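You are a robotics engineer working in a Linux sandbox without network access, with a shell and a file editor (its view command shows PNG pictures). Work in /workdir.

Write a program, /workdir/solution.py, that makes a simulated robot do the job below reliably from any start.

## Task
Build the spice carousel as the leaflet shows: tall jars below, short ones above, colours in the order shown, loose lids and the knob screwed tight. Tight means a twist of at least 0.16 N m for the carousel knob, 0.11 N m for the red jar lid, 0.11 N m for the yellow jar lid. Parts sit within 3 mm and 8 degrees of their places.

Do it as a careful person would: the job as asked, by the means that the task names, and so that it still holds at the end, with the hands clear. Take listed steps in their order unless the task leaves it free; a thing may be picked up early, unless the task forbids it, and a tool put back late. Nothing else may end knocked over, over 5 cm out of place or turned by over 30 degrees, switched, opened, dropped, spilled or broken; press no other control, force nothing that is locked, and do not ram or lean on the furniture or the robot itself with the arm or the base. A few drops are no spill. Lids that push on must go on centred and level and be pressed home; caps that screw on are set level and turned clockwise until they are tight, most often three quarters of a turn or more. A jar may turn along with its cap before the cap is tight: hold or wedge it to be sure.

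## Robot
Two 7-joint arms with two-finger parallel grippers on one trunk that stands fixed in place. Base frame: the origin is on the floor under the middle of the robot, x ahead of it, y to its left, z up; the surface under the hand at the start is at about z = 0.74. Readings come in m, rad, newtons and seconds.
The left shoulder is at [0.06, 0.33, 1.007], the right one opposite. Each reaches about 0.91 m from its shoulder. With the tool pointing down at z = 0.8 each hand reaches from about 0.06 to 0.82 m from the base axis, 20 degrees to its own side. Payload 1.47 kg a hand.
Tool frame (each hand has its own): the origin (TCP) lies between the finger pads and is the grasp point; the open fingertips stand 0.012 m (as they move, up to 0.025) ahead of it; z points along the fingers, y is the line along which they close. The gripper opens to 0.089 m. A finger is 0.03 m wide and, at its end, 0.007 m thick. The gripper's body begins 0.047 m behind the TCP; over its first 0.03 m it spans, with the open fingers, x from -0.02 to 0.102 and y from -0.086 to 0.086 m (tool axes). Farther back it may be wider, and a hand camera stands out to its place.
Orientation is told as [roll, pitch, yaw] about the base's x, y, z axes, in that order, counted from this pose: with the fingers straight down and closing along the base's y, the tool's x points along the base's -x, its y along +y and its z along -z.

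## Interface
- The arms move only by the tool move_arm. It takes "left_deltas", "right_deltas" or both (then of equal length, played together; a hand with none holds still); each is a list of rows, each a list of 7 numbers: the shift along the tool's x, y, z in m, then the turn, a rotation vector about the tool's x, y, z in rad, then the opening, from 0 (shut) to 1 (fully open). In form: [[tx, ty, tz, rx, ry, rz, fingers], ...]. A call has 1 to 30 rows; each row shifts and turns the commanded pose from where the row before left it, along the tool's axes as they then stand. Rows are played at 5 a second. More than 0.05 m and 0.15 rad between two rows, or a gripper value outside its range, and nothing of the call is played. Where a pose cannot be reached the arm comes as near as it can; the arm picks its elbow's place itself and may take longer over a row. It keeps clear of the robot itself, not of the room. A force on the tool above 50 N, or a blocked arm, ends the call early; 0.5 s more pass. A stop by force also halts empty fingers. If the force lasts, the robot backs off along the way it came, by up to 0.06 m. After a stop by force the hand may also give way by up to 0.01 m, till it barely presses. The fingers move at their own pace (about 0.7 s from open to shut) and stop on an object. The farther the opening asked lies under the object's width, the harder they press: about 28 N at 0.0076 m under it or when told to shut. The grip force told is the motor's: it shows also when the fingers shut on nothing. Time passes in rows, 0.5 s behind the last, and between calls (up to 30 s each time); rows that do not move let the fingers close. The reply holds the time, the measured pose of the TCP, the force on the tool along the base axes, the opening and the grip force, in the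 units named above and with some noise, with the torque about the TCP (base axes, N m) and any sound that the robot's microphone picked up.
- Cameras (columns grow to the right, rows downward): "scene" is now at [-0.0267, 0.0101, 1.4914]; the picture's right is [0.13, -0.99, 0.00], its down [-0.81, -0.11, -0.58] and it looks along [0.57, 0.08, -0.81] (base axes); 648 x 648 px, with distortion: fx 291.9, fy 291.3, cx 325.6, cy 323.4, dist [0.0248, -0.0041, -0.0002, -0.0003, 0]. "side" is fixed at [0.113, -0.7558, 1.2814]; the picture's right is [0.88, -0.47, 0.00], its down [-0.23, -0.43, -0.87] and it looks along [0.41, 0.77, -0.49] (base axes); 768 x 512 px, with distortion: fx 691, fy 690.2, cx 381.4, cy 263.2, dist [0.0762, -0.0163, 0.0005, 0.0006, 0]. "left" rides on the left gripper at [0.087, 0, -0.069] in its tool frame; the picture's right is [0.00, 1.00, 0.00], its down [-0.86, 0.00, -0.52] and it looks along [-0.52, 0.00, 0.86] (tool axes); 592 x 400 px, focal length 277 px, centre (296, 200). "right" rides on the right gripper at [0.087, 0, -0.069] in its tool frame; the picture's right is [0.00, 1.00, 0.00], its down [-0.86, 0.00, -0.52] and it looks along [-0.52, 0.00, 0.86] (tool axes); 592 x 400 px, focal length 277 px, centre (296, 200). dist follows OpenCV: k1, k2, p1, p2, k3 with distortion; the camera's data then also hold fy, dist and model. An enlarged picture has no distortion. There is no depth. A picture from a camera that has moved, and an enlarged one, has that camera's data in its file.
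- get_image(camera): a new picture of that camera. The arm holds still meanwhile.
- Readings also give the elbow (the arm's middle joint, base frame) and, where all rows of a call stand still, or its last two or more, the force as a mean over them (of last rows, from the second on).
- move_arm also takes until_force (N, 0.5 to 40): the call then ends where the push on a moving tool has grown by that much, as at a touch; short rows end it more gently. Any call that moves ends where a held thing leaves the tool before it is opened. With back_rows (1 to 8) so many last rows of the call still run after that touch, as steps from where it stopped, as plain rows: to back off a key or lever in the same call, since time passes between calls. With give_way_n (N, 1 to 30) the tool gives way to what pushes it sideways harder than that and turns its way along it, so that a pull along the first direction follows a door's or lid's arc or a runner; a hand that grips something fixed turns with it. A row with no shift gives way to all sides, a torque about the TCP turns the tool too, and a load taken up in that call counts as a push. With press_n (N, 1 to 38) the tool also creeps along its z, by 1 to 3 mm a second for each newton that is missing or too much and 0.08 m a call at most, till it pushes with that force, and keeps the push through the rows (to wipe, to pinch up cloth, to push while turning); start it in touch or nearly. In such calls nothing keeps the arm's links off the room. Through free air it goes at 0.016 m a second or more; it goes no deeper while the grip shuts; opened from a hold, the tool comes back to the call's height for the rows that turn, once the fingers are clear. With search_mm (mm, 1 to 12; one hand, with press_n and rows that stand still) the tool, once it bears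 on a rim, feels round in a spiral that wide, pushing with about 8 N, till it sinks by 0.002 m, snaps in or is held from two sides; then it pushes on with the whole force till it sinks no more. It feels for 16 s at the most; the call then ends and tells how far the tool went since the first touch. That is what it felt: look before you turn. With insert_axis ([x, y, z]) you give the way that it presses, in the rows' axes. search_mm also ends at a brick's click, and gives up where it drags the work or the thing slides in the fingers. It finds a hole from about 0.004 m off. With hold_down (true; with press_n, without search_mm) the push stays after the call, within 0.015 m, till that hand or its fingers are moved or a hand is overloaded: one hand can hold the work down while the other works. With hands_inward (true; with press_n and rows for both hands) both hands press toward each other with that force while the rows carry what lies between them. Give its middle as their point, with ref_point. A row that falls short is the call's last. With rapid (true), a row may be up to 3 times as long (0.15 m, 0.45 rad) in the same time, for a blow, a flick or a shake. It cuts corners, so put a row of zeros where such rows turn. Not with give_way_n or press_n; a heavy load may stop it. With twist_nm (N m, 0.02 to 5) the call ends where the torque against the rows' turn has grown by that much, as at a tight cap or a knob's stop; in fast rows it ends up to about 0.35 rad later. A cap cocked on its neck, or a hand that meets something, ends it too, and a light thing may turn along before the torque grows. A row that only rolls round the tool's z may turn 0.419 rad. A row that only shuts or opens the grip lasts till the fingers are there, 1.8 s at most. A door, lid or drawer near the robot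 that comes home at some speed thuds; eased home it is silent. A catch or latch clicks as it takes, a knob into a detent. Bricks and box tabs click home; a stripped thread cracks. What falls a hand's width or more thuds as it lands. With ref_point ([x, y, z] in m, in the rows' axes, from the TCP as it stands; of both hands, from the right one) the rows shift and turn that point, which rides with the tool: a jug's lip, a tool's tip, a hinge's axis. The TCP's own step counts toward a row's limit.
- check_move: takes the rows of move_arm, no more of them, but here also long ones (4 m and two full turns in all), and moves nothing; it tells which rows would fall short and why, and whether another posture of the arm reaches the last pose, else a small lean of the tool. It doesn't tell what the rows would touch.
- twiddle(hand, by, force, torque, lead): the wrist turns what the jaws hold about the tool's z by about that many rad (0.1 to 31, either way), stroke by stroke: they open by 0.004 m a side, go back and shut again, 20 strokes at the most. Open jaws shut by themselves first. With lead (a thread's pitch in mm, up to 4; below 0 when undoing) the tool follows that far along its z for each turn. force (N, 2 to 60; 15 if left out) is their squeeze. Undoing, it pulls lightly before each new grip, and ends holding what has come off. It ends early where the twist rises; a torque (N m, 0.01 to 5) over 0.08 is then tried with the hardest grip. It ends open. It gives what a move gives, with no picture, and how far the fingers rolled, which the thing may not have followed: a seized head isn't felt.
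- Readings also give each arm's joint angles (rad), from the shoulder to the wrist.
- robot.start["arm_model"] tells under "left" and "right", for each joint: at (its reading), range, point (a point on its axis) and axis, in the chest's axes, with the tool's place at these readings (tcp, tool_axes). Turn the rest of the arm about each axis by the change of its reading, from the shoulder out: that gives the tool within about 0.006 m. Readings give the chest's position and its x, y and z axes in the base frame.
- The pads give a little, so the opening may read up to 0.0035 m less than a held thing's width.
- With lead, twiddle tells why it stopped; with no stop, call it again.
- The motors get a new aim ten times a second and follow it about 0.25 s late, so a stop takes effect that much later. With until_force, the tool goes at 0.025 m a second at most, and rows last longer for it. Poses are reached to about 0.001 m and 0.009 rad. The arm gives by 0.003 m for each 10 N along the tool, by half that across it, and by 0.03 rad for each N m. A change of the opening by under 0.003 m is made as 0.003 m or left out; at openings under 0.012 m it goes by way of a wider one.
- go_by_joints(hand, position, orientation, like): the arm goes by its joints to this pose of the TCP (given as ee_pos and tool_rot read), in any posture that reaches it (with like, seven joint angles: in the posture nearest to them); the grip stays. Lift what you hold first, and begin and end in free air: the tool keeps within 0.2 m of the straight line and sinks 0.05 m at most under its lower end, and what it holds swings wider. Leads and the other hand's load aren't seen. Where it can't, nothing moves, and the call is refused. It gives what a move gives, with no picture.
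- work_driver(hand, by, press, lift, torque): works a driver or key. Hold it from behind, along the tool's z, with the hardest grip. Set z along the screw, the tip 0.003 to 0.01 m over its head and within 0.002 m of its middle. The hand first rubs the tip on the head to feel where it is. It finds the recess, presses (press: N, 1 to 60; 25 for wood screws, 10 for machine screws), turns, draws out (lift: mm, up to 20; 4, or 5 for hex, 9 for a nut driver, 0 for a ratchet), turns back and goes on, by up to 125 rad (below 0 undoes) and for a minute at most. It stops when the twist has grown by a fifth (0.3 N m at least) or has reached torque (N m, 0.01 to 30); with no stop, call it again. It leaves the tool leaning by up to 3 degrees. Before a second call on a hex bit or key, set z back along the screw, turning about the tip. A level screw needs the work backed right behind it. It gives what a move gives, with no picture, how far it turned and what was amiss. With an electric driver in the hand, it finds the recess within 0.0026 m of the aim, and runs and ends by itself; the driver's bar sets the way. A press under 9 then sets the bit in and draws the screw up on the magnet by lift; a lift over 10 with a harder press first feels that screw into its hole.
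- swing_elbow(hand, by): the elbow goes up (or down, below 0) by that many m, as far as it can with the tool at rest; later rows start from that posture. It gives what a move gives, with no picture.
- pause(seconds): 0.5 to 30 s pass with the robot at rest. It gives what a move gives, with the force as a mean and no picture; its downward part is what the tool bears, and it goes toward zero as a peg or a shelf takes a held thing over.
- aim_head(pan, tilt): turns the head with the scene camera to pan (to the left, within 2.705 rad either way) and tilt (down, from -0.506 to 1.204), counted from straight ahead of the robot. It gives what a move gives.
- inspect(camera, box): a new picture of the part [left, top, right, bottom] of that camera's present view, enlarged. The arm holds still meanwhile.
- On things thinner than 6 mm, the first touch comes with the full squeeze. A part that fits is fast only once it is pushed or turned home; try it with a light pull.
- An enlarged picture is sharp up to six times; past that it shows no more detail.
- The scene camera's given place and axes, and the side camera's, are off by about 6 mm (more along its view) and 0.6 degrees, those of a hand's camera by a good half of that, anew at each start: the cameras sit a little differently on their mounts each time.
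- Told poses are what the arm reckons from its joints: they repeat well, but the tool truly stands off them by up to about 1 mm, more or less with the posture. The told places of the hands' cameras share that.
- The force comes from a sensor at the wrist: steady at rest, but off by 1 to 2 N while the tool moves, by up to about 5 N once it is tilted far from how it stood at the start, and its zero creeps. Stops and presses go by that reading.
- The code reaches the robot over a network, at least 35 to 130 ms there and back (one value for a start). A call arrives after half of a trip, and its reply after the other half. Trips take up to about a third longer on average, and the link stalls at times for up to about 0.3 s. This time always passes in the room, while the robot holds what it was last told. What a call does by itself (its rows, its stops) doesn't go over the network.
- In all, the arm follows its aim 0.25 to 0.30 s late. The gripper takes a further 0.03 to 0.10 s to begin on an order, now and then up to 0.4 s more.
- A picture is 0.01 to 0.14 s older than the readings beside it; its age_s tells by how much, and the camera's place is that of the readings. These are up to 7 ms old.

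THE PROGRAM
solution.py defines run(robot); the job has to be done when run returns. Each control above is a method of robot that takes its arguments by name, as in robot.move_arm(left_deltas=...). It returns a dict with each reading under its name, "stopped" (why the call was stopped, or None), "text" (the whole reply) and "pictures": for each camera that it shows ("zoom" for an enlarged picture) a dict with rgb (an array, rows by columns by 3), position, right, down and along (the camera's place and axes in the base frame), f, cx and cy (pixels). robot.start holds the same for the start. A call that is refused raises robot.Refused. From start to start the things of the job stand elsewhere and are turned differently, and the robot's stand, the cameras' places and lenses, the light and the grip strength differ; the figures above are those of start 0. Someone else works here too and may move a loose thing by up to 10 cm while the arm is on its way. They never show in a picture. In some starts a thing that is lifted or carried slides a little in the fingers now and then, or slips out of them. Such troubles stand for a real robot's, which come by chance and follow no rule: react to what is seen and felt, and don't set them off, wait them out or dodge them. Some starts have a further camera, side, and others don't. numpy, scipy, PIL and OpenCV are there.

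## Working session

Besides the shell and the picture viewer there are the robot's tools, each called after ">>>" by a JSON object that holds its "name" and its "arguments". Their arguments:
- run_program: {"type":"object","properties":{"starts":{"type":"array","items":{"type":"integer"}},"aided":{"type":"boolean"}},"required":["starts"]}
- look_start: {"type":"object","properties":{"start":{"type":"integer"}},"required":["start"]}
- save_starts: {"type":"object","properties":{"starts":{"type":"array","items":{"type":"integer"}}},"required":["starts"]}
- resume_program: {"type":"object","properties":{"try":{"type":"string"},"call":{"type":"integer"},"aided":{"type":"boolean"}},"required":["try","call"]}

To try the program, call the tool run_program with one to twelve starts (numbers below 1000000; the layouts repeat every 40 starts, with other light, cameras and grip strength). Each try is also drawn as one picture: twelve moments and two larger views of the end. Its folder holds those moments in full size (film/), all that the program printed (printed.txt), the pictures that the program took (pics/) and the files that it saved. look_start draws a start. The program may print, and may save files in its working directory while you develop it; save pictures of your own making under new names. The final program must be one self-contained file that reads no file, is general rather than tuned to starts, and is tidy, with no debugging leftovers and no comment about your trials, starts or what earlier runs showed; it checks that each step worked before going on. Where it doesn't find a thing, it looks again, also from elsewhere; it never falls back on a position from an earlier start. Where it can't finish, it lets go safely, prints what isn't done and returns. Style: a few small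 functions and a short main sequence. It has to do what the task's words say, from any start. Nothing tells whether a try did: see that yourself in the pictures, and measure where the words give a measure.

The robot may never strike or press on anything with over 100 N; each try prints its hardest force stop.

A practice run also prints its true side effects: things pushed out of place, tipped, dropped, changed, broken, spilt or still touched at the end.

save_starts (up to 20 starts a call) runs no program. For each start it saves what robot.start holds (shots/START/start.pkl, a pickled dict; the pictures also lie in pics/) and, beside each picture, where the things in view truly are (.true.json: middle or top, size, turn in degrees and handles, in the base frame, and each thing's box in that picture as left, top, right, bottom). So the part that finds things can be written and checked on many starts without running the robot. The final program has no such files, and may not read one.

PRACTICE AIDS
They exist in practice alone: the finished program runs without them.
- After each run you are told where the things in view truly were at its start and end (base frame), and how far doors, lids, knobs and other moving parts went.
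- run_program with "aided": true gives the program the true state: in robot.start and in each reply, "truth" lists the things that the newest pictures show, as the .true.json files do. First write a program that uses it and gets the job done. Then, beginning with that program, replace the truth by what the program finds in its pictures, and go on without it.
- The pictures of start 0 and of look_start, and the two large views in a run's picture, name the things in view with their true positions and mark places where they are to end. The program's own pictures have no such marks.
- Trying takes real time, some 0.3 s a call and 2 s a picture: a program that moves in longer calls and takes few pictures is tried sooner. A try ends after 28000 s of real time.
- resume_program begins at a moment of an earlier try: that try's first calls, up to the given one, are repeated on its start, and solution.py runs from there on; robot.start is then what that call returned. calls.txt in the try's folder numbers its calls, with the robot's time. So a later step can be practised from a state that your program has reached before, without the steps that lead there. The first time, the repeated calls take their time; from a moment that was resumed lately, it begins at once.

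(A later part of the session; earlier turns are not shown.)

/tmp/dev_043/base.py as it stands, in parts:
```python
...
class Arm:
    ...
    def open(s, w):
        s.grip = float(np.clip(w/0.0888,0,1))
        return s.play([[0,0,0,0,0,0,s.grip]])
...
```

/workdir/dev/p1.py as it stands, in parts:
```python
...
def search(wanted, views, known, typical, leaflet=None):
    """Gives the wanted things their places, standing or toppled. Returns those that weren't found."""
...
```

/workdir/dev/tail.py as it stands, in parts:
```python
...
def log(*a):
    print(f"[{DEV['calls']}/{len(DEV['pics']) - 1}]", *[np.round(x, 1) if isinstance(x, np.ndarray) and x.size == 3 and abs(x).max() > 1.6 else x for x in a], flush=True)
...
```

>>> {"name": "run_program", "arguments": {"starts": [59,100,101,102,103,104,105,106,107,108,109,110]}}

```text
start 59: the program ran to its end; ended at 1736 s after 1137 calls; force stops 0; side effects: none; picture: runs/044_start59/film.png
truly, at the start (base frame, m): carousel foot middle [0.745, 0.011, 0.831], turned -87.0 degrees; glide ring middle [0.831, 0.152, 0.75], turned -31.0 degrees; spacer sleeve middle [0.673, 0.15, 0.781], turned 160.0 degrees; carousel tray middle [0.752, 0.297, 0.761], turned 11.0 degrees; paprika jar middle [0.499, 0.392, 0.787], turned -133.0 degrees; cumin jar middle [0.61, 0.214, 0.787], turned -100.0 degrees; oregano jar middle [0.472, 0.305, 0.788], turned -93.0 degrees; salt jar middle [0.585, 0.393, 0.788], turned 126.0 degrees; pepper jar middle [0.499, 0.195, 0.788], turned -17.0 degrees; garlic jar middle [0.602, 0.283, 0.788], turned -81.0 degrees; carousel tray middle [0.765, -0.203, 0.761], turned -87.0 degrees; chili jar middle [0.575, -0.194, 0.772], turned 19.0 degrees; turmeric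 jar middle [0.513, -0.349, 0.773], turned -167.0 degrees; coriander jar middle [0.602, -0.064, 0.773], turned -73.0 degrees; thyme jar middle [0.601, -0.391, 0.773], turned -88.0 degrees; cloves jar middle [0.686, -0.364, 0.773], turned 145.0 degrees
truly, at the end (base frame, m): carousel foot middle [0.744, 0.011, 0.831], turned -87.0 degrees; glide ring middle [0.745, 0.011, 0.768], turned -85.0 degrees; spacer sleeve middle [0.744, 0.011, 0.837], turned 153.0 degrees; carousel tray middle [0.744, 0.01, 0.787], turned 1.0 degrees; paprika jar middle [0.693, 0.039, 0.818], turned -154.0 degrees; cumin jar middle [0.694, -0.02, 0.818], turned -95.0 degrees; oregano jar middle [0.747, -0.048, 0.819], turned -99.0 degrees; salt jar middle [0.795, -0.018, 0.819], turned -90.0 degrees; pepper jar middle [0.793, 0.04, 0.819], turned -53.0 degrees; garlic jar middle [0.743, 0.068, 0.819], turned -147.0 degrees; carousel tray middle [0.745, 0.011, 0.887], turned -1.0 degrees; chili jar middle [0.695, 0.04, 0.903], turned 94.0 degrees; turmeric jar middle [0.695, -0.017, 0.904], turned -64.0 degrees; coriander jar middle [0.746, -0.047, 0.904], turned 4.0 degrees; thyme jar middle [0.796, -0.018, 0.904], turned -6.0 degrees; cloves jar middle [0.796, 0.041, 0.904], turned -124.0 degrees
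DONE troubles 0 resurveys 1

start 100: the program ran to its end; ended at 2009 s after 1326 calls; force stops 0; side effects: none; picture: runs/044_start100/film.png
truly, at the start (base frame, m): carousel foot middle [0.665, 0.047, 0.831], turned -90.0 degrees; glide ring middle [0.535, 0.086, 0.75], turned -90.0 degrees; spacer sleeve middle [0.526, -0.011, 0.781], turned -119.0 degrees; carousel tray middle [0.68, 0.314, 0.761], turned 84.0 degrees; paprika jar middle [0.543, 0.215, 0.787], turned 52.0 degrees; cumin jar middle [0.472, 0.133, 0.787], turned 145.0 degrees; oregano jar middle [0.498, 0.337, 0.788], turned 53.0 degrees; salt jar middle [0.52, 0.512, 0.782], turned -151.0 degrees; pepper jar middle [0.409, 0.444, 0.788], turned -27.0 degrees; garlic jar middle [0.417, 0.268, 0.788], turned 101.0 degrees; carousel tray middle [0.677, -0.168, 0.761], turned -90.0 degrees; chili jar middle [0.532, -0.107, 0.772], turned -17.0 degrees; turmeric jar middle [0.431, -0.275, 0.773], turned 43.0 degrees; coriander jar middle [0.636, -0.329, 0.773], turned -173.0 degrees; thyme jar middle [0.535, -0.409, 0.77], turned 85.0 degrees; cloves jar middle [0.457, -0.194, 0.773], turned 132.0 degrees
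truly, at the end (base frame, m): carousel foot middle [0.665, 0.047, 0.831], turned -90.0 degrees; glide ring middle [0.665, 0.046, 0.768], turned 23.0 degrees; spacer sleeve middle [0.666, 0.047, 0.837], turned -135.0 degrees; carousel tray middle [0.665, 0.046, 0.787], turned 164.0 degrees; paprika jar middle [0.625, 0.088, 0.818], turned -87.0 degrees; cumin jar middle [0.609, 0.031, 0.818], turned -162.0 degrees; oregano jar middle [0.65, -0.009, 0.819], turned 127.0 degrees; salt jar middle [0.705, 0.004, 0.819], turned -57.0 degrees; pepper jar middle [0.722, 0.06, 0.819], turned 54.0 degrees; garlic jar middle [0.682, 0.102, 0.819], turned 102.0 degrees; carousel tray middle [0.665, 0.047, 0.887], turned 164.0 degrees; chili jar middle [0.625, 0.088, 0.903], turned -103.0 degrees; turmeric jar middle [0.609, 0.032, 0.904], turned -39.0 degrees; coriander jar middle [0.65, -0.008, 0.904], turned 135.0 degrees; thyme jar middle [0.707, 0.006, 0.904], turned 66.0 degrees; cloves jar middle [0.721, 0.063, 0.904], turned 37.0 degrees
DONE troubles 2 resurveys 4

start 101: the program ran to its end; ended at 1706 s after 1088 calls; force stops 0; side effects: none; picture: runs/044_start101/film.png
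truly, at the start (base frame, m): carousel foot middle [0.64, 0.007, 0.831], turned -92.0 degrees; glide ring middle [0.578, 0.349, 0.75], turned 104.0 degrees; spacer sleeve middle [0.408, 0.032, 0.781], turned -6.0 degrees; carousel tray middle [0.657, 0.222, 0.761], turned -92.0 degrees; paprika jar middle [0.515, 0.167, 0.787], turned -117.0 degrees; cumin jar middle [0.488, 0.411, 0.787], turned 172.0 degrees; oregano jar middle [0.643, 0.356, 0.788], turned -110.0 degrees; salt jar middle [0.428, 0.399, 0.788], turned 88.0 degrees; pepper jar middle [0.411, 0.173, 0.788], turned -48.0 degrees; garlic jar middle [0.393, 0.29, 0.788], turned 121.0 degrees; carousel tray middle [0.643, -0.208, 0.761], turned -92.0 degrees; chili jar middle [0.504, -0.189, 0.772], turned 93.0 degrees; turmeric jar middle [0.56, -0.395, 0.773], turned 163.0 degrees; coriander jar middle [0.402, -0.173, 0.773], turned 42.0 degrees; thyme jar middle [0.464, -0.411, 0.773], turned -15.0 degrees; cloves jar middle [0.378, -0.264, 0.773], turned 128.0 degrees
truly, at the end (base frame, m): carousel foot middle [0.64, 0.007, 0.831], turned -92.0 degrees; glide ring middle [0.641, 0.007, 0.768], turned 123.0 degrees; spacer sleeve middle [0.64, 0.007, 0.837], turned -19.0 degrees; carousel tray middle [0.64, 0.007, 0.787], turned 180.0 degrees; paprika jar middle [0.589, -0.021, 0.818], turned -138.0 degrees; cumin jar middle [0.64, -0.05, 0.818], turned -108.0 degrees; oregano jar middle [0.689, -0.021, 0.819], turned 61.0 degrees; salt jar middle [0.69, 0.036, 0.819], turned -27.0 degrees; pepper jar middle [0.64, 0.065, 0.819], turned -115.0 degrees; garlic jar middle [0.589, 0.036, 0.819], turned 26.0 degrees; carousel tray middle [0.64, 0.007, 0.887], turned -61.0 degrees; chili jar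 middle [0.59, -0.022, 0.903], turned 117.0 degrees; turmeric jar middle [0.639, -0.052, 0.904], turned -115.0 degrees; coriander jar middle [0.69, -0.023, 0.904], turned 32.0 degrees; thyme jar middle [0.692, 0.035, 0.904], turned 82.0 degrees; cloves jar middle [0.642, 0.066, 0.904], turned 152.0 degrees
DONE troubles 0 resurveys 1

start 102: the program ran to its end; ended at 1784 s after 1161 calls; force stops 0; side effects: none; picture: runs/044_start102/film.png
truly, at the start (base frame, m): carousel foot middle [0.643, -0.02, 0.831], turned -5.0 degrees; glide ring middle [0.496, -0.094, 0.75], turned 122.0 degrees; spacer sleeve middle [0.375, -0.135, 0.781], turned 87.0 degrees; carousel tray middle [0.658, 0.186, 0.761], turned 20.0 degrees; paprika jar middle [0.581, 0.341, 0.787], turned 85.0 degrees; cumin jar middle [0.5, 0.22, 0.787], turned 99.0 degrees; oregano jar middle [0.38, 0.042, 0.788], turned -126.0 degrees; salt jar middle [0.395, 0.23, 0.788], turned -131.0 degrees; pepper jar middle [0.482, 0.153, 0.788], turned -9.0 degrees; garlic jar middle [0.404, 0.323, 0.788], turned 102.0 degrees; carousel tray middle [0.657, -0.263, 0.761], turned -87.0 degrees; chili jar middle [0.506, -0.247, 0.772], turned -89.0 degrees; turmeric jar middle [0.416, -0.384, 0.773], turned -81.0 degrees; coriander jar middle [0.512, -0.176, 0.773], turned -114.0 degrees; thyme jar middle [0.602, -0.444, 0.773], turned 1.0 degrees; cloves jar middle [0.444, -0.289, 0.773], turned 175.0 degrees
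truly, at the end (base frame, m): carousel foot middle [0.643, -0.021, 0.831], turned -5.0 degrees; glide ring middle [0.642, -0.021, 0.768], turned 134.0 degrees; spacer sleeve middle [0.643, -0.021, 0.837], turned 111.0 degrees; carousel tray middle [0.643, -0.021, 0.787], turned -58.0 degrees; paprika jar middle [0.592, 0.005, 0.818], turned 46.0 degrees; cumin jar middle [0.594, -0.052, 0.818], turned 15.0 degrees; oregano jar middle [0.645, -0.078, 0.819], turned 16.0 degrees; salt jar middle [0.695, -0.048, 0.819], turned 134.0 degrees; pepper jar middle [0.692, 0.011, 0.819], turned -119.0 degrees; garlic jar middle [0.64, 0.037, 0.819], turned 14.0 degrees; carousel tray middle [0.643, -0.021, 0.887], turned 2.0 degrees; chili jar middle [0.593, 0.006, 0.903], turned -9.0 degrees; turmeric jar middle [0.596, -0.052, 0.904], turned 13.0 degrees; coriander jar middle [0.645, -0.078, 0.904], turned -44.0 degrees; thyme jar middle [0.693, -0.048, 0.904], turned 56.0 degrees; cloves jar middle [0.693, 0.01, 0.904], turned -130.0 degrees
DONE troubles 2 resurveys 3

start 103: the program ran to its end; ended at 858 s after 568 calls; force stops 0; side effects: none; picture: runs/044_start103/film.png
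truly, at the start (base frame, m): carousel foot middle [0.801, 0.057, 0.831], turned 153.0 degrees; glide ring middle [0.659, 0.106, 0.75], turned -93.0 degrees; spacer sleeve middle [0.641, -0.24, 0.781], turned 60.0 degrees; carousel tray middle [0.807, 0.274, 0.761], turned -93.0 degrees; paprika jar middle [0.68, 0.384, 0.787], turned 41.0 degrees; cumin jar middle [0.58, 0.407, 0.787], turned -53.0 degrees; oregano jar middle [0.766, 0.41, 0.788], turned -174.0 degrees; salt jar middle [0.717, 0.477, 0.788], turned -73.0 degrees; pepper jar middle [0.573, 0.282, 0.788], turned 38.0 degrees; garlic jar middle [0.679, 0.277, 0.788], turned 49.0 degrees; carousel tray middle [0.779, -0.264, 0.761], turned -103.0 degrees; chili jar middle [0.647, -0.134, 0.772], turned 92.0 degrees; turmeric jar middle [0.56, -0.104, 0.773], turned 81.0 degrees; coriander jar middle [0.553, -0.216, 0.773], turned -97.0 degrees; thyme jar middle [0.639, -0.294, 0.773], turned 92.0 degrees; cloves jar middle [0.601, 0.089, 0.773], turned 84.0 degrees
truly, at the end (base frame, m): carousel foot middle [0.72, 0.006, 0.831], turned 155.0 degrees; glide ring middle [0.72, 0.005, 0.768], turned -168.0 degrees; spacer sleeve middle [0.641, -0.24, 0.781], turned 60.0 degrees; carousel tray middle [0.72, 0.005, 0.787], turned 105.0 degrees; paprika jar middle [0.665, -0.011, 0.818], turned 36.0 degrees; cumin jar middle [0.704, -0.051, 0.818], turned 86.0 degrees; oregano jar middle [0.761, -0.035, 0.819], turned -16.0 degrees; salt jar middle [0.776, 0.019, 0.819], turned 99.0 degrees; pepper jar middle [0.737, 0.061, 0.819], turned -135.0 degrees; garlic jar middle [0.68, 0.046, 0.819], turned 26.0 degrees; carousel tray middle [0.779, -0.264, 0.761], turned -103.0 degrees; chili jar middle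 [0.647, -0.134, 0.772], turned 92.0 degrees; turmeric jar middle [0.56, -0.104, 0.773], turned 81.0 degrees; coriander jar middle [0.553, -0.216, 0.773], turned -97.0 degrees; thyme jar middle [0.639, -0.294, 0.773], turned 92.0 degrees; cloves jar middle [0.601, 0.089, 0.773], turned 84.0 degrees
FAILED 10 red lid of the tall jar troubles 5 resurveys 4

start 104: the program ran to its end; ended at 1815 s after 1185 calls; force stops 0; side effects: none; picture: runs/044_start104/film.png
truly, at the start (base frame, m): carousel foot middle [0.735, 0.112, 0.831], turned -90.0 degrees; glide ring middle [0.593, 0.231, 0.75], turned -113.0 degrees; spacer sleeve middle [0.829, -0.082, 0.781], turned -81.0 degrees; carousel tray middle [0.746, 0.315, 0.761], turned -177.0 degrees; paprika jar middle [0.614, 0.367, 0.787], turned 163.0 degrees; cumin jar middle [0.526, 0.095, 0.787], turned 72.0 degrees; oregano jar middle [0.667, 0.449, 0.788], turned 84.0 degrees; salt jar middle [0.546, 0.527, 0.788], turned 89.0 degrees; pepper jar middle [0.644, 0.619, 0.761], turned 176.0 degrees; garlic jar middle [0.533, 0.363, 0.788], turned -30.0 degrees; carousel tray middle [0.759, -0.22, 0.761], turned -171.0 degrees; chili jar middle [0.607, -0.089, 0.772], turned 95.0 degrees; turmeric jar middle [0.488, -0.235, 0.773], turned 113.0 degrees; coriander jar middle [0.544, 0.022, 0.773], turned -133.0 degrees; thyme jar middle [0.619, -0.295, 0.773], turned 56.0 degrees; cloves jar middle [0.485, -0.132, 0.773], turned -136.0 degrees
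truly, at the end (base frame, m): carousel foot middle [0.735, 0.112, 0.831], turned -90.0 degrees; glide ring middle [0.734, 0.112, 0.768], turned 149.0 degrees; spacer sleeve middle [0.734, 0.112, 0.837], turned -50.0 degrees; carousel tray middle [0.735, 0.112, 0.787], turned -26.0 degrees; paprika jar middle [0.678, 0.109, 0.818], turned 31.0 degrees; cumin jar middle [0.709, 0.06, 0.818], turned -123.0 degrees; oregano jar middle [0.767, 0.065, 0.819], turned -159.0 degrees; salt jar middle [0.793, 0.115, 0.819], turned -155.0 degrees; pepper jar middle [0.762, 0.164, 0.819], turned 141.0 degrees; garlic jar middle [0.703, 0.16, 0.819], turned 133.0 degrees; carousel tray middle [0.735, 0.113, 0.887], turned -27.0 degrees; chili jar middle [0.677, 0.11, 0.903], turned -108.0 degrees; turmeric jar middle [0.707, 0.062, 0.904], turned -106.0 degrees; coriander jar middle [0.765, 0.064, 0.904], turned 18.0 degrees; thyme jar middle [0.793, 0.115, 0.904], turned -153.0 degrees; cloves jar middle [0.761, 0.164, 0.904], turned 24.0 degrees
DONE troubles 1 resurveys 1

start 105: the program ran to its end; ended at 1607 s after 1045 calls; force stops 0; side effects: none; picture: runs/044_start105/film.png
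truly, at the start (base frame, m): carousel foot middle [0.696, -0.076, 0.831], turned -92.0 degrees; glide ring middle [0.706, 0.256, 0.75], turned 178.0 degrees; spacer sleeve middle [0.519, -0.144, 0.781], turned 150.0 degrees; carousel tray middle [0.711, 0.139, 0.761], turned -92.0 degrees; paprika jar middle [0.581, 0.178, 0.787], turned 58.0 degrees; cumin jar middle [0.439, -0.107, 0.787], turned 172.0 degrees; oregano jar middle [0.486, 0.32, 0.788], turned 21.0 degrees; salt jar middle [0.625, 0.324, 0.788], turned 12.0 degrees; pepper jar middle [0.482, 0.042, 0.788], turned 123.0 degrees; garlic jar middle [0.495, 0.113, 0.788], turned -6.0 degrees; carousel tray middle [0.7, -0.291, 0.761], turned -92.0 degrees; chili jar middle [0.631, -0.466, 0.772], turned -80.0 degrees; turmeric jar middle [0.47, -0.412, 0.773], turned -88.0 degrees; coriander jar middle [0.523, -0.266, 0.773], turned 22.0 degrees; thyme jar middle [0.555, -0.456, 0.773], turned 70.0 degrees; cloves jar middle [0.442, -0.286, 0.773], turned -145.0 degrees
truly, at the end (base frame, m): carousel foot middle [0.696, -0.076, 0.831], turned -92.0 degrees; glide ring middle [0.696, -0.076, 0.768], turned -24.0 degrees; spacer sleeve middle [0.696, -0.075, 0.837], turned 116.0 degrees; carousel tray middle [0.696, -0.076, 0.787], turned 118.0 degrees; paprika jar middle [0.647, -0.045, 0.818], turned 41.0 degrees; cumin jar middle [0.645, -0.103, 0.818], turned 56.0 degrees; oregano jar middle [0.693, -0.134, 0.819], turned -169.0 degrees; salt jar middle [0.745, -0.108, 0.819], turned 175.0 degrees; pepper jar middle [0.749, -0.049, 0.819], turned -7.0 degrees; garlic jar middle [0.7, -0.017, 0.819], turned -150.0 degrees; carousel tray middle [0.696, -0.076, 0.887], turned 117.0 degrees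; chili jar middle [0.647, -0.045, 0.903], turned 141.0 degrees; turmeric jar middle [0.644, -0.103, 0.904], turned 126.0 degrees; coriander jar middle [0.692, -0.134, 0.904], turned -138.0 degrees; thyme jar middle [0.746, -0.107, 0.904], turned -14.0 degrees; cloves jar middle [0.747, -0.049, 0.904], turned 74.0 degrees
DONE troubles 0 resurveys 0

start 106: the program ran to its end; ended at 1664 s after 1094 calls; force stops 0; side effects: none; picture: runs/044_start106/film.png
truly, at the start (base frame, m): carousel foot middle [0.747, -0.101, 0.831], turned -90.0 degrees; glide ring middle [0.519, 0.044, 0.75], turned -70.0 degrees; spacer sleeve middle [0.627, -0.352, 0.781], turned -160.0 degrees; carousel tray middle [0.806, 0.131, 0.761], turned 157.0 degrees; paprika jar middle [0.625, 0.042, 0.787], turned 18.0 degrees; cumin jar middle [0.491, 0.236, 0.787], turned 128.0 degrees; oregano jar middle [0.555, 0.268, 0.788], turned 92.0 degrees; salt jar middle [0.658, 0.317, 0.788], turned 70.0 degrees; pepper jar middle [0.492, -0.235, 0.788], turned -93.0 degrees; garlic jar middle [0.571, 0.13, 0.788], turned -112.0 degrees; carousel tray middle [0.755, -0.316, 0.761], turned -90.0 degrees; chili jar middle [0.581, -0.259, 0.772], turned 114.0 degrees; turmeric jar middle [0.517, -0.439, 0.773], turned 177.0 degrees; coriander jar middle [0.606, -0.187, 0.773], turned -97.0 degrees; thyme jar middle [0.517, -0.504, 0.773], turned -109.0 degrees; cloves jar middle [0.71, -0.458, 0.773], turned 102.0 degrees
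truly, at the end (base frame, m): carousel foot middle [0.747, -0.101, 0.831], turned -90.0 degrees; glide ring middle [0.747, -0.101, 0.768], turned -50.0 degrees; spacer sleeve middle [0.747, -0.101, 0.837], turned -122.0 degrees; carousel tray middle [0.747, -0.101, 0.787], turned 180.0 degrees; paprika jar middle [0.696, -0.072, 0.818], turned 22.0 degrees; cumin jar middle [0.697, -0.132, 0.818], turned 145.0 degrees; oregano jar middle [0.748, -0.159, 0.819], turned 129.0 degrees; salt jar middle [0.797, -0.132, 0.819], turned -141.0 degrees; pepper jar middle [0.798, -0.074, 0.819], turned -12.0 degrees; garlic jar middle [0.746, -0.044, 0.819], turned -91.0 degrees; carousel tray middle [0.746, -0.102, 0.887], turned 60.0 degrees; chili jar middle [0.695, -0.073, 0.903], turned -103.0 degrees; turmeric jar middle [0.695, -0.13, 0.904], turned -18.0 degrees; coriander jar middle [0.746, -0.16, 0.904], turned 82.0 degrees; thyme jar middle [0.798, -0.13, 0.904], turned 79.0 degrees; cloves jar middle [0.796, -0.072, 0.904], turned -144.0 degrees
DONE troubles 0 resurveys 0

start 107: the program ran to its end; ended at 2005 s after 1316 calls; force stops 0; side effects: none; picture: runs/044_start107/film.png
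truly, at the start (base frame, m): carousel foot middle [0.784, -0.018, 0.831], turned -70.0 degrees; glide ring middle [0.511, 0.237, 0.75], turned 53.0 degrees; spacer sleeve middle [0.619, -0.033, 0.781], turned -1.0 degrees; carousel tray middle [0.831, 0.274, 0.761], turned 98.0 degrees; paprika jar middle [0.545, 0.424, 0.787], turned 164.0 degrees; cumin jar middle [0.582, 0.25, 0.787], turned 100.0 degrees; oregano jar middle [0.609, 0.334, 0.788], turned 17.0 degrees; salt jar middle [0.681, 0.354, 0.788], turned 4.0 degrees; pepper jar middle [0.618, 0.085, 0.788], turned -140.0 degrees; garlic jar middle [0.652, 0.266, 0.788], turned 35.0 degrees; carousel tray middle [0.777, -0.221, 0.761], turned -89.0 degrees; chili jar middle [0.529, -0.014, 0.772], turned -23.0 degrees; turmeric jar middle [0.587, -0.378, 0.773], turned -95.0 degrees; coriander jar middle [0.619, -0.133, 0.773], turned 104.0 degrees; thyme jar middle [0.684, -0.396, 0.773], turned 111.0 degrees; cloves jar middle [0.557, -0.248, 0.773], turned 133.0 degrees
truly, at the end (base frame, m): carousel foot middle [0.768, 0.054, 0.831], turned -54.0 degrees; glide ring middle [0.769, 0.054, 0.768], turned -158.0 degrees; spacer sleeve middle [0.768, 0.054, 0.837], turned -26.0 degrees; carousel tray middle [0.768, 0.054, 0.787], turned 76.0 degrees; paprika jar middle [0.712, 0.069, 0.818], turned 111.0 degrees; cumin jar middle [0.728, 0.012, 0.818], turned 93.0 degrees; oregano jar middle [0.785, -0.002, 0.819], turned -96.0 degrees; salt jar middle [0.825, 0.04, 0.819], turned 162.0 degrees; pepper jar middle [0.809, 0.096, 0.819], turned -143.0 degrees; garlic jar middle [0.752, 0.109, 0.819], turned -23.0 degrees; carousel tray middle [0.769, 0.054, 0.887], turned 137.0 degrees; chili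 jar middle [0.713, 0.067, 0.903], turned 8.0 degrees; turmeric jar middle [0.729, 0.012, 0.904], turned -56.0 degrees; coriander jar middle [0.786, -0.002, 0.904], turned -21.0 degrees; thyme jar middle [0.824, 0.04, 0.904], turned 15.0 degrees; cloves jar middle [0.808, 0.095, 0.904], turned -7.0 degrees
DONE troubles 3 resurveys 3

start 108: the program ran to its end; ended at 2158 s after 1399 calls; force stops 0; side effects: none; picture: runs/044_start108/film.png
truly, at the start (base frame, m): carousel foot middle [0.774, -0.008, 0.831], turned -90.0 degrees; glide ring middle [0.644, 0.032, 0.75], turned -90.0 degrees; spacer sleeve middle [0.625, 0.092, 0.781], turned -157.0 degrees; carousel tray middle [0.855, 0.205, 0.761], turned 130.0 degrees; paprika jar middle [0.639, 0.339, 0.787], turned 95.0 degrees; cumin jar middle [0.651, 0.15, 0.787], turned -161.0 degrees; oregano jar middle [0.562, 0.37, 0.788], turned 20.0 degrees; salt jar middle [0.739, 0.388, 0.788], turned 20.0 degrees; pepper jar middle [0.54, 0.145, 0.788], turned -132.0 degrees; garlic jar middle [0.529, 0.242, 0.788], turned -170.0 degrees; carousel tray middle [0.785, -0.222, 0.761], turned -90.0 degrees; chili jar middle [0.577, -0.311, 0.772], turned -178.0 degrees; turmeric jar middle [0.573, -0.245, 0.773], turned -160.0 degrees; coriander jar middle [0.53, -0.153, 0.773], turned 117.0 degrees; thyme jar middle [0.677, -0.398, 0.773], turned -35.0 degrees; cloves jar middle [0.657, -0.285, 0.773], turned 118.0 degrees
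truly, at the end (base frame, m): carousel foot middle [0.775, -0.008, 0.831], turned -90.0 degrees; glide ring middle [0.775, -0.007, 0.768], turned 5.0 degrees; spacer sleeve middle [0.774, -0.008, 0.837], turned -139.0 degrees; carousel tray middle [0.775, -0.007, 0.787], turned -27.0 degrees; paprika jar middle [0.716, -0.011, 0.818], turned 102.0 degrees; cumin jar middle [0.75, -0.059, 0.818], turned -106.0 degrees; oregano jar middle [0.807, -0.055, 0.819], turned -165.0 degrees; salt jar middle [0.833, -0.003, 0.819], turned -163.0 degrees; pepper jar middle [0.802, 0.044, 0.819], turned 58.0 degrees; garlic jar middle [0.743, 0.041, 0.819], turned 65.0 degrees; carousel tray middle [0.775, -0.008, 0.887], turned -86.0 degrees; chili jar middle [0.718, -0.011, 0.903], turned -174.0 degrees; turmeric jar middle [0.751, -0.06, 0.904], turned -165.0 degrees; coriander jar middle [0.809, -0.055, 0.904], turned 99.0 degrees; thyme jar middle [0.833, -0.005, 0.904], turned 154.0 degrees; cloves jar middle [0.802, 0.045, 0.904], turned 127.0 degrees
DONE troubles 3 resurveys 3

start 109: the program ran to its end; ended at 1856 s after 1268 calls; force stops 0; side effects: none; picture: runs/044_start109/film.png
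truly, at the start (base frame, m): carousel foot middle [0.693, -0.004, 0.831], turned -90.0 degrees; glide ring middle [0.536, 0.069, 0.75], turned 106.0 degrees; spacer sleeve middle [0.711, -0.342, 0.781], turned -159.0 degrees; carousel tray middle [0.785, 0.219, 0.761], turned -56.0 degrees; paprika jar middle [0.606, 0.135, 0.787], turned -159.0 degrees; cumin jar middle [0.568, 0.208, 0.787], turned -42.0 degrees; oregano jar middle [0.567, 0.501, 0.761], turned 164.0 degrees; salt jar middle [0.527, 0.363, 0.788], turned 6.0 degrees; pepper jar middle [0.474, 0.101, 0.788], turned -81.0 degrees; garlic jar middle [0.441, 0.262, 0.788], turned 65.0 degrees; carousel tray middle [0.702, -0.219, 0.761], turned -90.0 degrees; chili jar middle [0.57, -0.197, 0.772], turned -146.0 degrees; turmeric jar middle [0.655, -0.376, 0.773], turned 92.0 degrees; coriander jar middle [0.562, -0.123, 0.773], turned -117.0 degrees; thyme jar middle [0.508, -0.451, 0.771], turned 36.0 degrees; cloves jar middle [0.465, -0.208, 0.773], turned 9.0 degrees
truly, at the end (base frame, m): carousel foot middle [0.693, -0.004, 0.831], turned -91.0 degrees; glide ring middle [0.694, -0.004, 0.768], turned 174.0 degrees; spacer sleeve middle [0.693, -0.005, 0.837], turned -131.0 degrees; carousel tray middle [0.694, -0.005, 0.787], turned 151.0 degrees; paprika jar middle [0.636, -0.006, 0.818], turned 81.0 degrees; cumin jar middle [0.665, -0.055, 0.818], turned 114.0 degrees; oregano jar middle [0.724, -0.056, 0.819], turned -69.0 degrees; salt jar middle [0.753, -0.004, 0.819], turned -166.0 degrees; pepper jar middle [0.723, 0.046, 0.819], turned -178.0 degrees; garlic jar middle [0.665, 0.045, 0.819], turned -77.0 degrees; carousel tray middle [0.693, -0.005, 0.887], turned -90.0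 degrees; chili jar middle [0.635, -0.006, 0.903], turned -139.0 degrees; turmeric jar middle [0.666, -0.056, 0.904], turned 57.0 degrees; coriander jar middle [0.722, -0.056, 0.904], turned -128.0 degrees; thyme jar middle [0.752, -0.005, 0.904], turned 120.0 degrees; cloves jar middle [0.723, 0.045, 0.904], turned -4.0 degrees
DONE troubles 1 resurveys 1

start 110: the program ran to its end; ended at 1959 s after 1270 calls; force stops 0; side effects: none; picture: runs/044_start110/film.png
truly, at the start (base frame, m): carousel foot middle [0.735, 0.087, 0.831], turned -54.0 degrees; glide ring middle [0.592, 0.122, 0.75], turned -89.0 degrees; spacer sleeve middle [0.704, 0.237, 0.781], turned 87.0 degrees; carousel tray middle [0.767, 0.382, 0.761], turned 50.0 degrees; paprika jar middle [0.542, 0.409, 0.787], turned 154.0 degrees; cumin jar middle [0.49, 0.477, 0.787], turned 9.0 degrees; oregano jar middle [0.475, 0.388, 0.788], turned -179.0 degrees; salt jar middle [0.564, 0.519, 0.788], turned -27.0 degrees; pepper jar middle [0.58, 0.257, 0.788], turned 8.0 degrees; garlic jar middle [0.509, 0.321, 0.788], turned 133.0 degrees; carousel tray middle [0.736, -0.13, 0.761], turned -89.0 degrees; chili jar middle [0.524, -0.247, 0.772], turned 166.0 degrees; turmeric jar middle [0.591, -0.221, 0.773], turned 90.0 degrees; coriander jar middle [0.491, -0.154, 0.773], turned 75.0 degrees; thyme jar middle [0.615, -0.308, 0.773], turned -106.0 degrees; cloves jar middle [0.515, -0.318, 0.773], turned 80.0 degrees
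truly, at the end (base frame, m): carousel foot middle [0.734, 0.087, 0.831], turned -54.0 degrees; glide ring middle [0.735, 0.087, 0.768], turned -109.0 degrees; spacer sleeve middle [0.734, 0.087, 0.837], turned 74.0 degrees; carousel tray middle [0.735, 0.087, 0.787], turned 91.0 degrees; paprika jar middle [0.676, 0.085, 0.818], turned 163.0 degrees; cumin jar middle [0.707, 0.036, 0.818], turned 47.0 degrees; oregano jar middle [0.765, 0.038, 0.819], turned -140.0 degrees; salt jar middle [0.792, 0.088, 0.819], turned 147.0 degrees; pepper jar middle [0.762, 0.138, 0.819], turned -165.0 degrees; garlic jar middle [0.704, 0.136, 0.819], turned 156.0 degrees; carousel tray middle [0.734, 0.088, 0.887], turned -152.0 degrees; chili jar middle [0.676, 0.091, 0.903], turned 108.0 degrees; turmeric jar middle [0.705, 0.038, 0.904], turned 23.0 degrees; coriander jar middle [0.763, 0.037, 0.904], turned 21.0 degrees; thyme jar middle [0.793, 0.087, 0.904], turned -161.0 degrees; cloves jar middle [0.765, 0.138, 0.904], turned 11.0 degrees
DONE troubles 1 resurveys 3
```

```bash
cd /workdir; for r in runs/044_*; do echo "$r: $(grep 'tight after' $r/log.txt | awk '{print $NF}' | tr '\n' ' ')"; grep -n "^Trouble" $r/log.txt | cut -c1-150; done; ls runs/044_start103; sed -n '/^== 8/,$p' runs/044_start103/log.txt | cut -c1-170 | grep -v "refit" | head -90
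```

```text
runs/044_start100: 6.32 6.37 6.39 37.35 
24:Trouble: the left arm was stopped: stopped in row 2 (left hand): the held thing left the tool; the commanded pose is now the measured one
65:Trouble: the left hand closed to 0.0000 m, not on something 0.0420 m wide
runs/044_start101: 6.48 6.39 4.21 37.34 
runs/044_start102: 6.35 6.35 6.31 37.44 
32:Trouble: the left arm was stopped: stopped in row 2 (left hand): the held thing left the tool; the commanded pose is now the measured one
133:Trouble: the right arm was stopped: stopped in row 2 (right hand): the held thing left the tool; the commanded pose is now the measured one
runs/044_start103: 6.34 
3:Trouble: the wood foot isn't where it should be
109:Trouble: no way to move the red lid
113:Trouble: no way to move the red lid
117:Trouble: no way to move the red lid
121:Trouble: no way to move the red lid
runs/044_start104: 6.32 6.32 6.32 37.27 
238:Trouble: the left arm was stopped: stopped in row 11 (left hand): the held thing left the tool; the commanded pose is now the measured one
runs/044_start105: 6.34 6.38 6.36 37.28 
runs/044_start106: 6.33 6.33 6.34 37.2 
runs/044_start107: 6.33 6.33 5.96 37.33 
3:Trouble: the wood foot isn't where it should be
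42:Trouble: the black tall jar isn't in its pocket
180:Trouble: the left arm was stopped: stopped in row 10 (left hand): the held thing left the tool; the commanded pose is now the measured one
runs/044_start108: 6.35 6.33 6.35 37.42 
234:Trouble: the left arm was stopped: stopped in row 1 (left hand): the held thing left the tool; the commanded pose is now the measured one
245:Trouble: the left arm was stopped: stopped in row 1 (left hand): the held thing left the tool; the commanded pose is now the measured one
286:Trouble: the wood knob didn't stay where it was put
runs/044_start109: 6.4 6.53 6.33 37.15 
4:Trouble: the right hand closed to 0.0000 m, not on something 0.0400 m wide
runs/044_start110: 6.33 6.32 6.3 37.67 
172:Trouble: the right arm was stopped: stopped in row 4 (right hand): the held thing left the tool; the commanded pose is now the measured one
runs/044_start59: 6.3 6.34 6.33 37.03 
calls.txt
film
film.png
joints.txt
log.txt
pics
pics.pkl
printed.txt
solution.py
state0.pkl
state1.pkl
state10.pkl
state2.pkl
state3.pkl
state4.pkl
state5.pkl
state6.pkl
state7.pkl
state8.pkl
state9.pkl
state99.pkl
== 8 yellow lid of the tall jar call 300 clock 446.4 real 358
[300/56] take yellow lid [ 0.5967 -0.0368  0.753 ] right hold 3 head 1.05 0.78 cost 0.26 0.01
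[318/58]    in hand 1.01 [-0.2  0.1  0.2] 0.0428
[323/58]    lowered False [ 0.5249 -0.1755  1.3269] [-1.9 -0.4  4.2]
[327/59]    lid on? [1.03 0.66]
== 9 yellow lid of the tall jar call 327 clock 484.0 real 376
[327/59] crew 1.09 left turn -1.58 hold 1 sweep 0.79
[327/59] turn -0.792 by red open tall jar right 2
[341/61] turn -0.803 by yellow tall jar right 0
[360/63]    swung right [-0.7 -0.4  1.1  2.5 -0.5 -0.2 -2.3] [ 0.7 -0.1  0.   2.5  0.  -0.2 -2.9] [-0.  1. -0.]
[365/64]    steady sees 0.91 [-3.   0.9 -0.2] [-0.0007  0.0002]
[368/64]    steadied 0.0415 [-1.4  0.   0.4] [ 0.649  -0.0114  0.8199]
[405/65]    stroke 6.09 0.79 True -0.142 [0.2 0.1 0.4] 0.8791
[411/65]    stroke 6.33 0.25 False 0.263 [ 0.2 -0.1  0.2] 0.8791
[417/65]    stroke 6.34 0.25 True -0.059 [0.3 0.1 0.1] 0.879
[417/65] tight after 6.34
== 10 red lid of the tall jar call 427 clock 639.0 real 496
[427/66] turn 1.107 by red open tall jar left 2
Trouble: no way to move the red lid
[448/68] resurvey
Trouble: no way to move the red lid
[488/82] resurvey
Trouble: no way to move the red lid
[528/96] resurvey
Trouble: no way to move the red lid
FAILED 10 red lid of the tall jar troubles 5 resurveys 4
```

```bash
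cd /workdir; sed -n '/^== 21/,/^== 24/p' runs/044_start101/log.txt | cut -c1-170 | grep -v "refit"; echo; sed -n '/^== 21/,/^== 23/p' runs/044_start107/log.txt | cut -c1-170 | grep -v "refit"; grep -h "steadied" runs/044_*/log.txt | awk '{print $3, $NF}' | tr '\n' ';'
```

```text
== 21 red lid of the short jar call 772 clock 1151.5 real 820
[772/104] take red lid [ 0.4778 -0.3408  0.753 ] right hold 0 head 0.0 0.68 cost 0.0 0.07
[787/106]    in hand 1.03 [-1.1 -0.2 -0.9] 0.0428
[791/106]    lowered False [-0.1418  0.6715  0.4007] [-0.6 -0.3  3. ]
[795/107]    lid on? [1.25 0.83]
== 22 red lid of the short jar call 795 clock 1182.4 real 835
[795/107] crew 0.95 left turn 0.38 hold 0 sweep 1.05
[795/107] turn 0.379 by red short jar right 2
[814/109]    swung right [-1.1  1.3  2.   2.8  0.4 -0.9  1.7] [ 0.3 -0.1  0.   2.8  0.  -1.1  2.9] [ 0.  0. -0.]
[819/110]    steady sees 1.14 [-1.2146  1.4203  0.0621] [-0.021  -0.0141]
[825/110]    steadied 0.0413 [ 1.2  0.2 -0.2] [ 0.5764 -0.0323  0.9021]
[851/111]    stroke 3.96 1.05 True -0.039 [ 0.2 -0.3 -0.7] 0.9496
[855/111]    stroke 4.19 0.25 True -0.1 [ 0.7 -0.1 -0.6] 0.9499
[858/111]    stroke 4.21 0.25 True -0.17 [ 0.5  0.  -0.8] 0.9502
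[858/111] tight after 4.21
== 23 short jars call 868 clock 1299.0 real 948
[878/114]    shows? green short jar 0.78 green
== 24 colours over each other call 878 clock 1311.9 real 954

== 21 red lid of the short jar call 977 clock 1426.6 real 904
[977/143] take red lid [ 0.5452 -0.1537  0.753 ] right hold 3 head 0.26 0.34 cost 0.0 0.1
[991/145]    in hand 1.04 [-0.3 -0.  -0.5] 0.0429
[996/145]    lowered False [0.0335 0.1532 0.8143] [-0.7 -0.6  3.4]
[1000/146]    lid on? [0.95 0.63]
== 22 red lid of the short jar call 1000 clock 1458.2 real 918
[1000/146] crew 1.03 left turn 0.18 hold 3 sweep 0.79
[1000/146] turn 0.185 by red short jar right 0
[1019/148]    swung right [-1.   1.3  1.8  2.6  0.3 -0.8  1.7] [ 0.3  0.1  0.   2.6  0.  -1.1  2.9] [ 0. -0.  1.]
[1025/149]    steady sees 0.98 [-1.6 -1.   1.1] [-0.0111 -0.0087]
[1032/149]    steadied 0.0413 [0.8 0.2 0.7] [0.7056 0.0123 0.9033]
[1078/150]    stroke 5.88 0.79 True -0.12 [-0.4  0.1 -1. ] 0.9498
[1082/150]    stroke 5.93 0.25 True -0.06 [-0.5 -0.1 -0.9] 0.9495
[1085/150]    stroke 5.96 0.25 True -0.153 [-0.3 -0.2 -1.1] 0.9495
[1085/150] tight after 5.96
== 23 short jars call 1095 clock 1595.0 real 1057
0.0419 0.8203];0.0419 0.8203];0.0419 0.9016];0.0416 0.8201];0.042 0.8193];0.0413 0.9021];0.0423 0.8194];0.042 0.8196];0.0417 0.9013];0.0415 0.8199];0.042 0.8203];0.042 0.8198];0.0416 0.9021];0.0416 0.8206];0.0421 0.8197];0.0421 0.9027];0.0421 ];0.0421 0.8197];0.0416 0.9022];0.0421 0.8202];0.0421 0.8189];0.0413 0.9033];0.0411 0.8192];0.0422 0.8198];0.0422 0.9024];0.0413 0.8196];0.0421 0.8194];0.0417 0.9021];0.0413 0.8197];0.042 0.8203];0.0416 0.9026];0.0412 0.8199];0.042 0.8198];0.042 ];
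```

View /workdir/runs/044_start103/film.png

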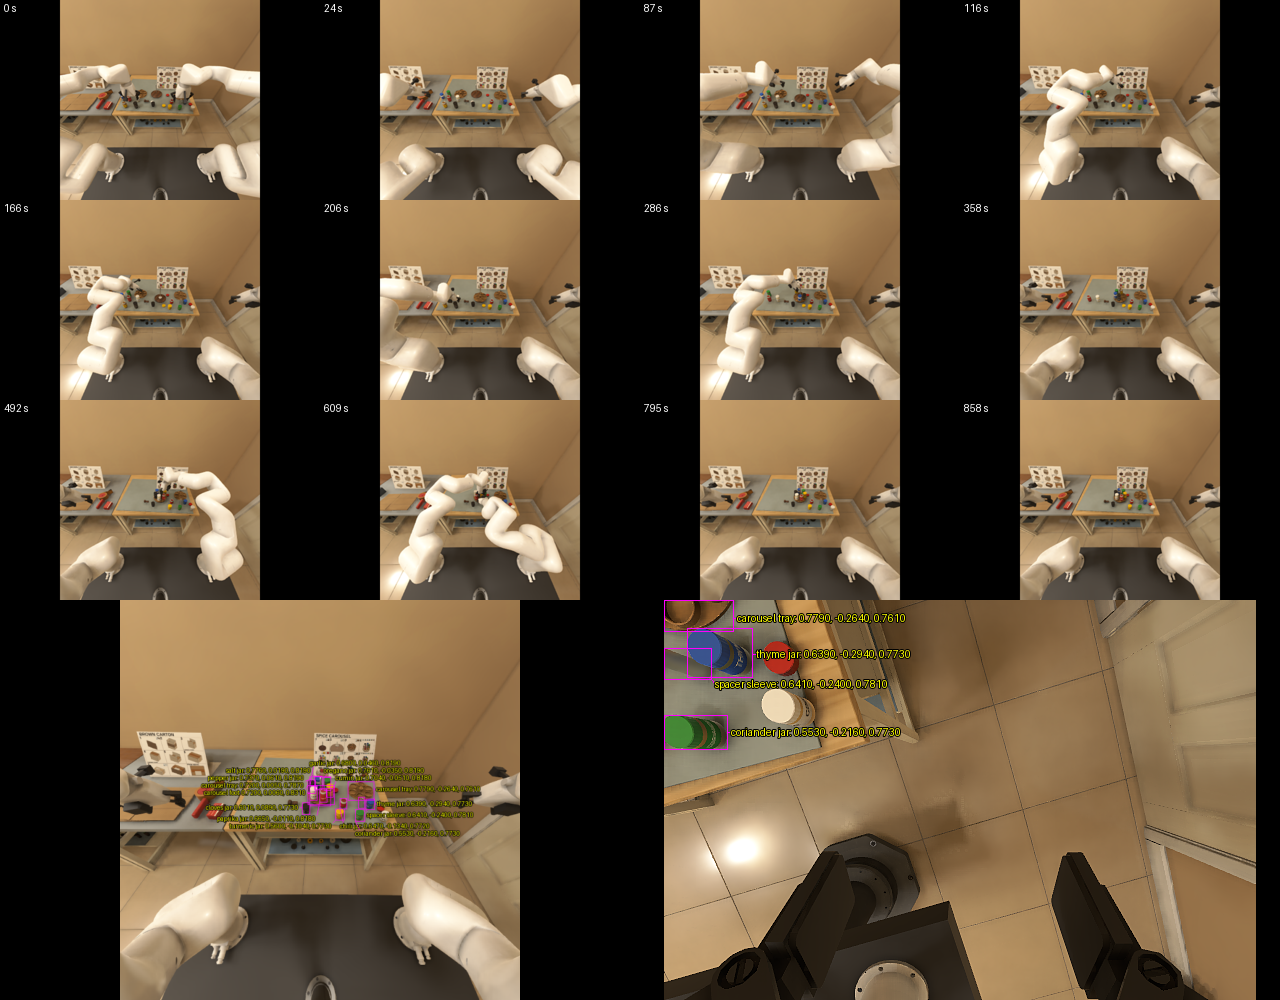

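```bash
cd /workdir; cat > dev/lidtab.py <<'EOF'
import re,glob,sys
for f in sorted(sum((glob.glob(f'/workdir/runs/{p}_*/log.txt') for p in sys.argv[1:]),[])):
    t=open(f).read()
    m=re.search(r'== 21 .*?(== 23|FAILED)',t,re.S)
    if not m: continue
    s=m.group(0); out=[]
    for l in s.split('\n'):
        n=re.findall(r'-?\d+\.?\d*',l)
        if 'lowered' in l: out.append(f'low {float(n[4]):.1f}')
        if 'steady sees' in l: c=int(n[0]); out.append(f'dz {float(n[5]):.1f}')
        if 'steadied' in l: out.append(f'calls {int(n[0])-c} gap {n[2]} fz {n[5]} z {n[-1]}')
        if 'tight after' in l: out.append(f'T {n[-1]}')
    print(f.split('/')[-2][:3],f.split('/')[-2][9:],*out)
EOF
python3 dev/lidtab.py 040 043 044
```

```text
040 39 low 0.8 dz 0.9 calls 6 gap 0.042 fz 0.9 z 0.9034 T 6.36
040 40 low 0.5 dz 1.3 calls 6 gap 0.0417 fz 0. z 0.9026 T 6.48
040 43 low 1.4 dz 1.1 calls 3 gap 0.0439 fz 0.2 z 0.9027 T 6.55
040 45 low 1.5 dz 2.0 calls 11 gap 0.0411 fz 0.5 z 0.9035 T 6.33
040 46 low 0.7 dz 1.8 calls 7 gap 0.0412 fz 0.6 z 0.9014 T 6.32
040 47 low 0.8 dz 1.5 calls 6 gap 0.042 fz -0.2 z 0.9028 T 6.36
040 48 low 1.2 dz 1.5 calls 6 gap 0.0414 fz 0.5 z 0.9023 T 6.36
040 50 low 1.1 dz 0.6 calls 4 gap 0.0416 fz 0. z 0.9033 T 6.02
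040 51 low 1.4 dz 1.1 calls 5 gap 0.0417 fz -0.8 z 0.9031 T 6.33
040 52 low 1.5 dz 0.5 calls 6 gap 0.0412 fz -0.4 z 0.9022 T 6.43
040 55 low 0.7 dz 1.5 calls 7 gap 0.0416 fz 0.1 z 0.9022 T 6.43
040 56 low 1.3 dz 1.2 calls 3 gap 0.0416 fz 3. z 0.9032 T 6.53
043 49 low 0.1 dz 1.2 calls 6 gap 0.0423 fz 0.7 z 0.9029 T 6.34
043 57 low 1.9 dz 0.7 calls 14 gap 0.0415 fz -0.9 z 0.9022 T 6.31
043 58 low 0.4 dz 1.4 calls 8 gap 0.0413 fz -0.4 z 0.9017 T 6.39
043 63 low 1.3 dz 1.3 calls 5 gap 0.042 fz 0.1 z 0.9039 T 6.35
043 64 low 1.1 dz 1.2 calls 8 gap 0.0448 fz -1.4 z 0.9013 dz 1.2 calls 10 gap 0.0416 fz -0.9 z 0.9024 T 6.32
043 65 low 1.7 dz 1.5 calls 10 gap 0.0416 fz 0.4 z 0.9036 T 6.32
043 69 low 1.2 dz 1.0 calls 7 gap 0.0427 fz -0.9 z 0.9013 T 6.51
043 74 low -0.0 dz 1.1 calls 4 gap 0.0429 fz 0.2 z 0.9028 T 0.05 dz -0.6 calls 4 gap 0.0429 fz 2. z 0.9027 T 0.05 dz 0.5 calls 6 gap 0.0444 fz 1.4 z 0.9012 T 8.17
043 76 low 1.6 dz 1.1 calls 6 gap 0.0413 fz 1.6 z 0.9008 T 6.62
043 91 low 0.3 dz 2.1 calls 6 gap 0.0414 fz 1.5 z 0.9028 T 6.31
043 95 low 0.9 dz 1.3 calls 8 gap 0.0415 fz -0.6 z 0.902 T 6.33 dz 0.3 calls 7 gap 0.0422 fz -0.1 z 0.9024 T 6.45
044 100 low 0.8 dz 1.9 calls 6 gap 0.0419 fz 1.6 z 0.9016 T 6.39
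044 101 low 0.4 dz 0.1 calls 6 gap 0.0413 fz -0.2 z 0.9021 T 4.21
044 102 low 0.8 dz 1.5 calls 6 gap 0.0417 fz 1. z 0.9013 T 6.31
044 104 low 1.5 dz 1.5 calls 6 gap 0.0416 fz 1.3 z 0.9021 T 6.32
044 105 low 1.0 dz 1.2 calls 6 gap 0.0421 fz 0. z 0.9027 T 6.36
044 106 low 1.5 dz 1.0 calls 7 gap 0.0416 fz 0. z 0.9022 T 6.34
044 107 low 0.8 dz 1.1 calls 7 gap 0.0413 fz 0.7 z 0.9033 T 5.96
044 108 low 0.1 dz 1.3 dz 1.7 dz 1.0 calls 6 gap 0.0422 fz 0.8 z 0.9024 T 6.35
044 109 low 0.1 dz 1.5 calls 6 gap 0.0417 fz 0.2 z 0.9021 T 6.33
044 110 low 0.6 dz 1.1 calls 6 gap 0.0416 fz -0.5 z 0.9026 T 6.3
044 59 low 1.4 dz 1.4 calls 4 gap 0.042 fz 0.1 z 0.903 T 6.33
```

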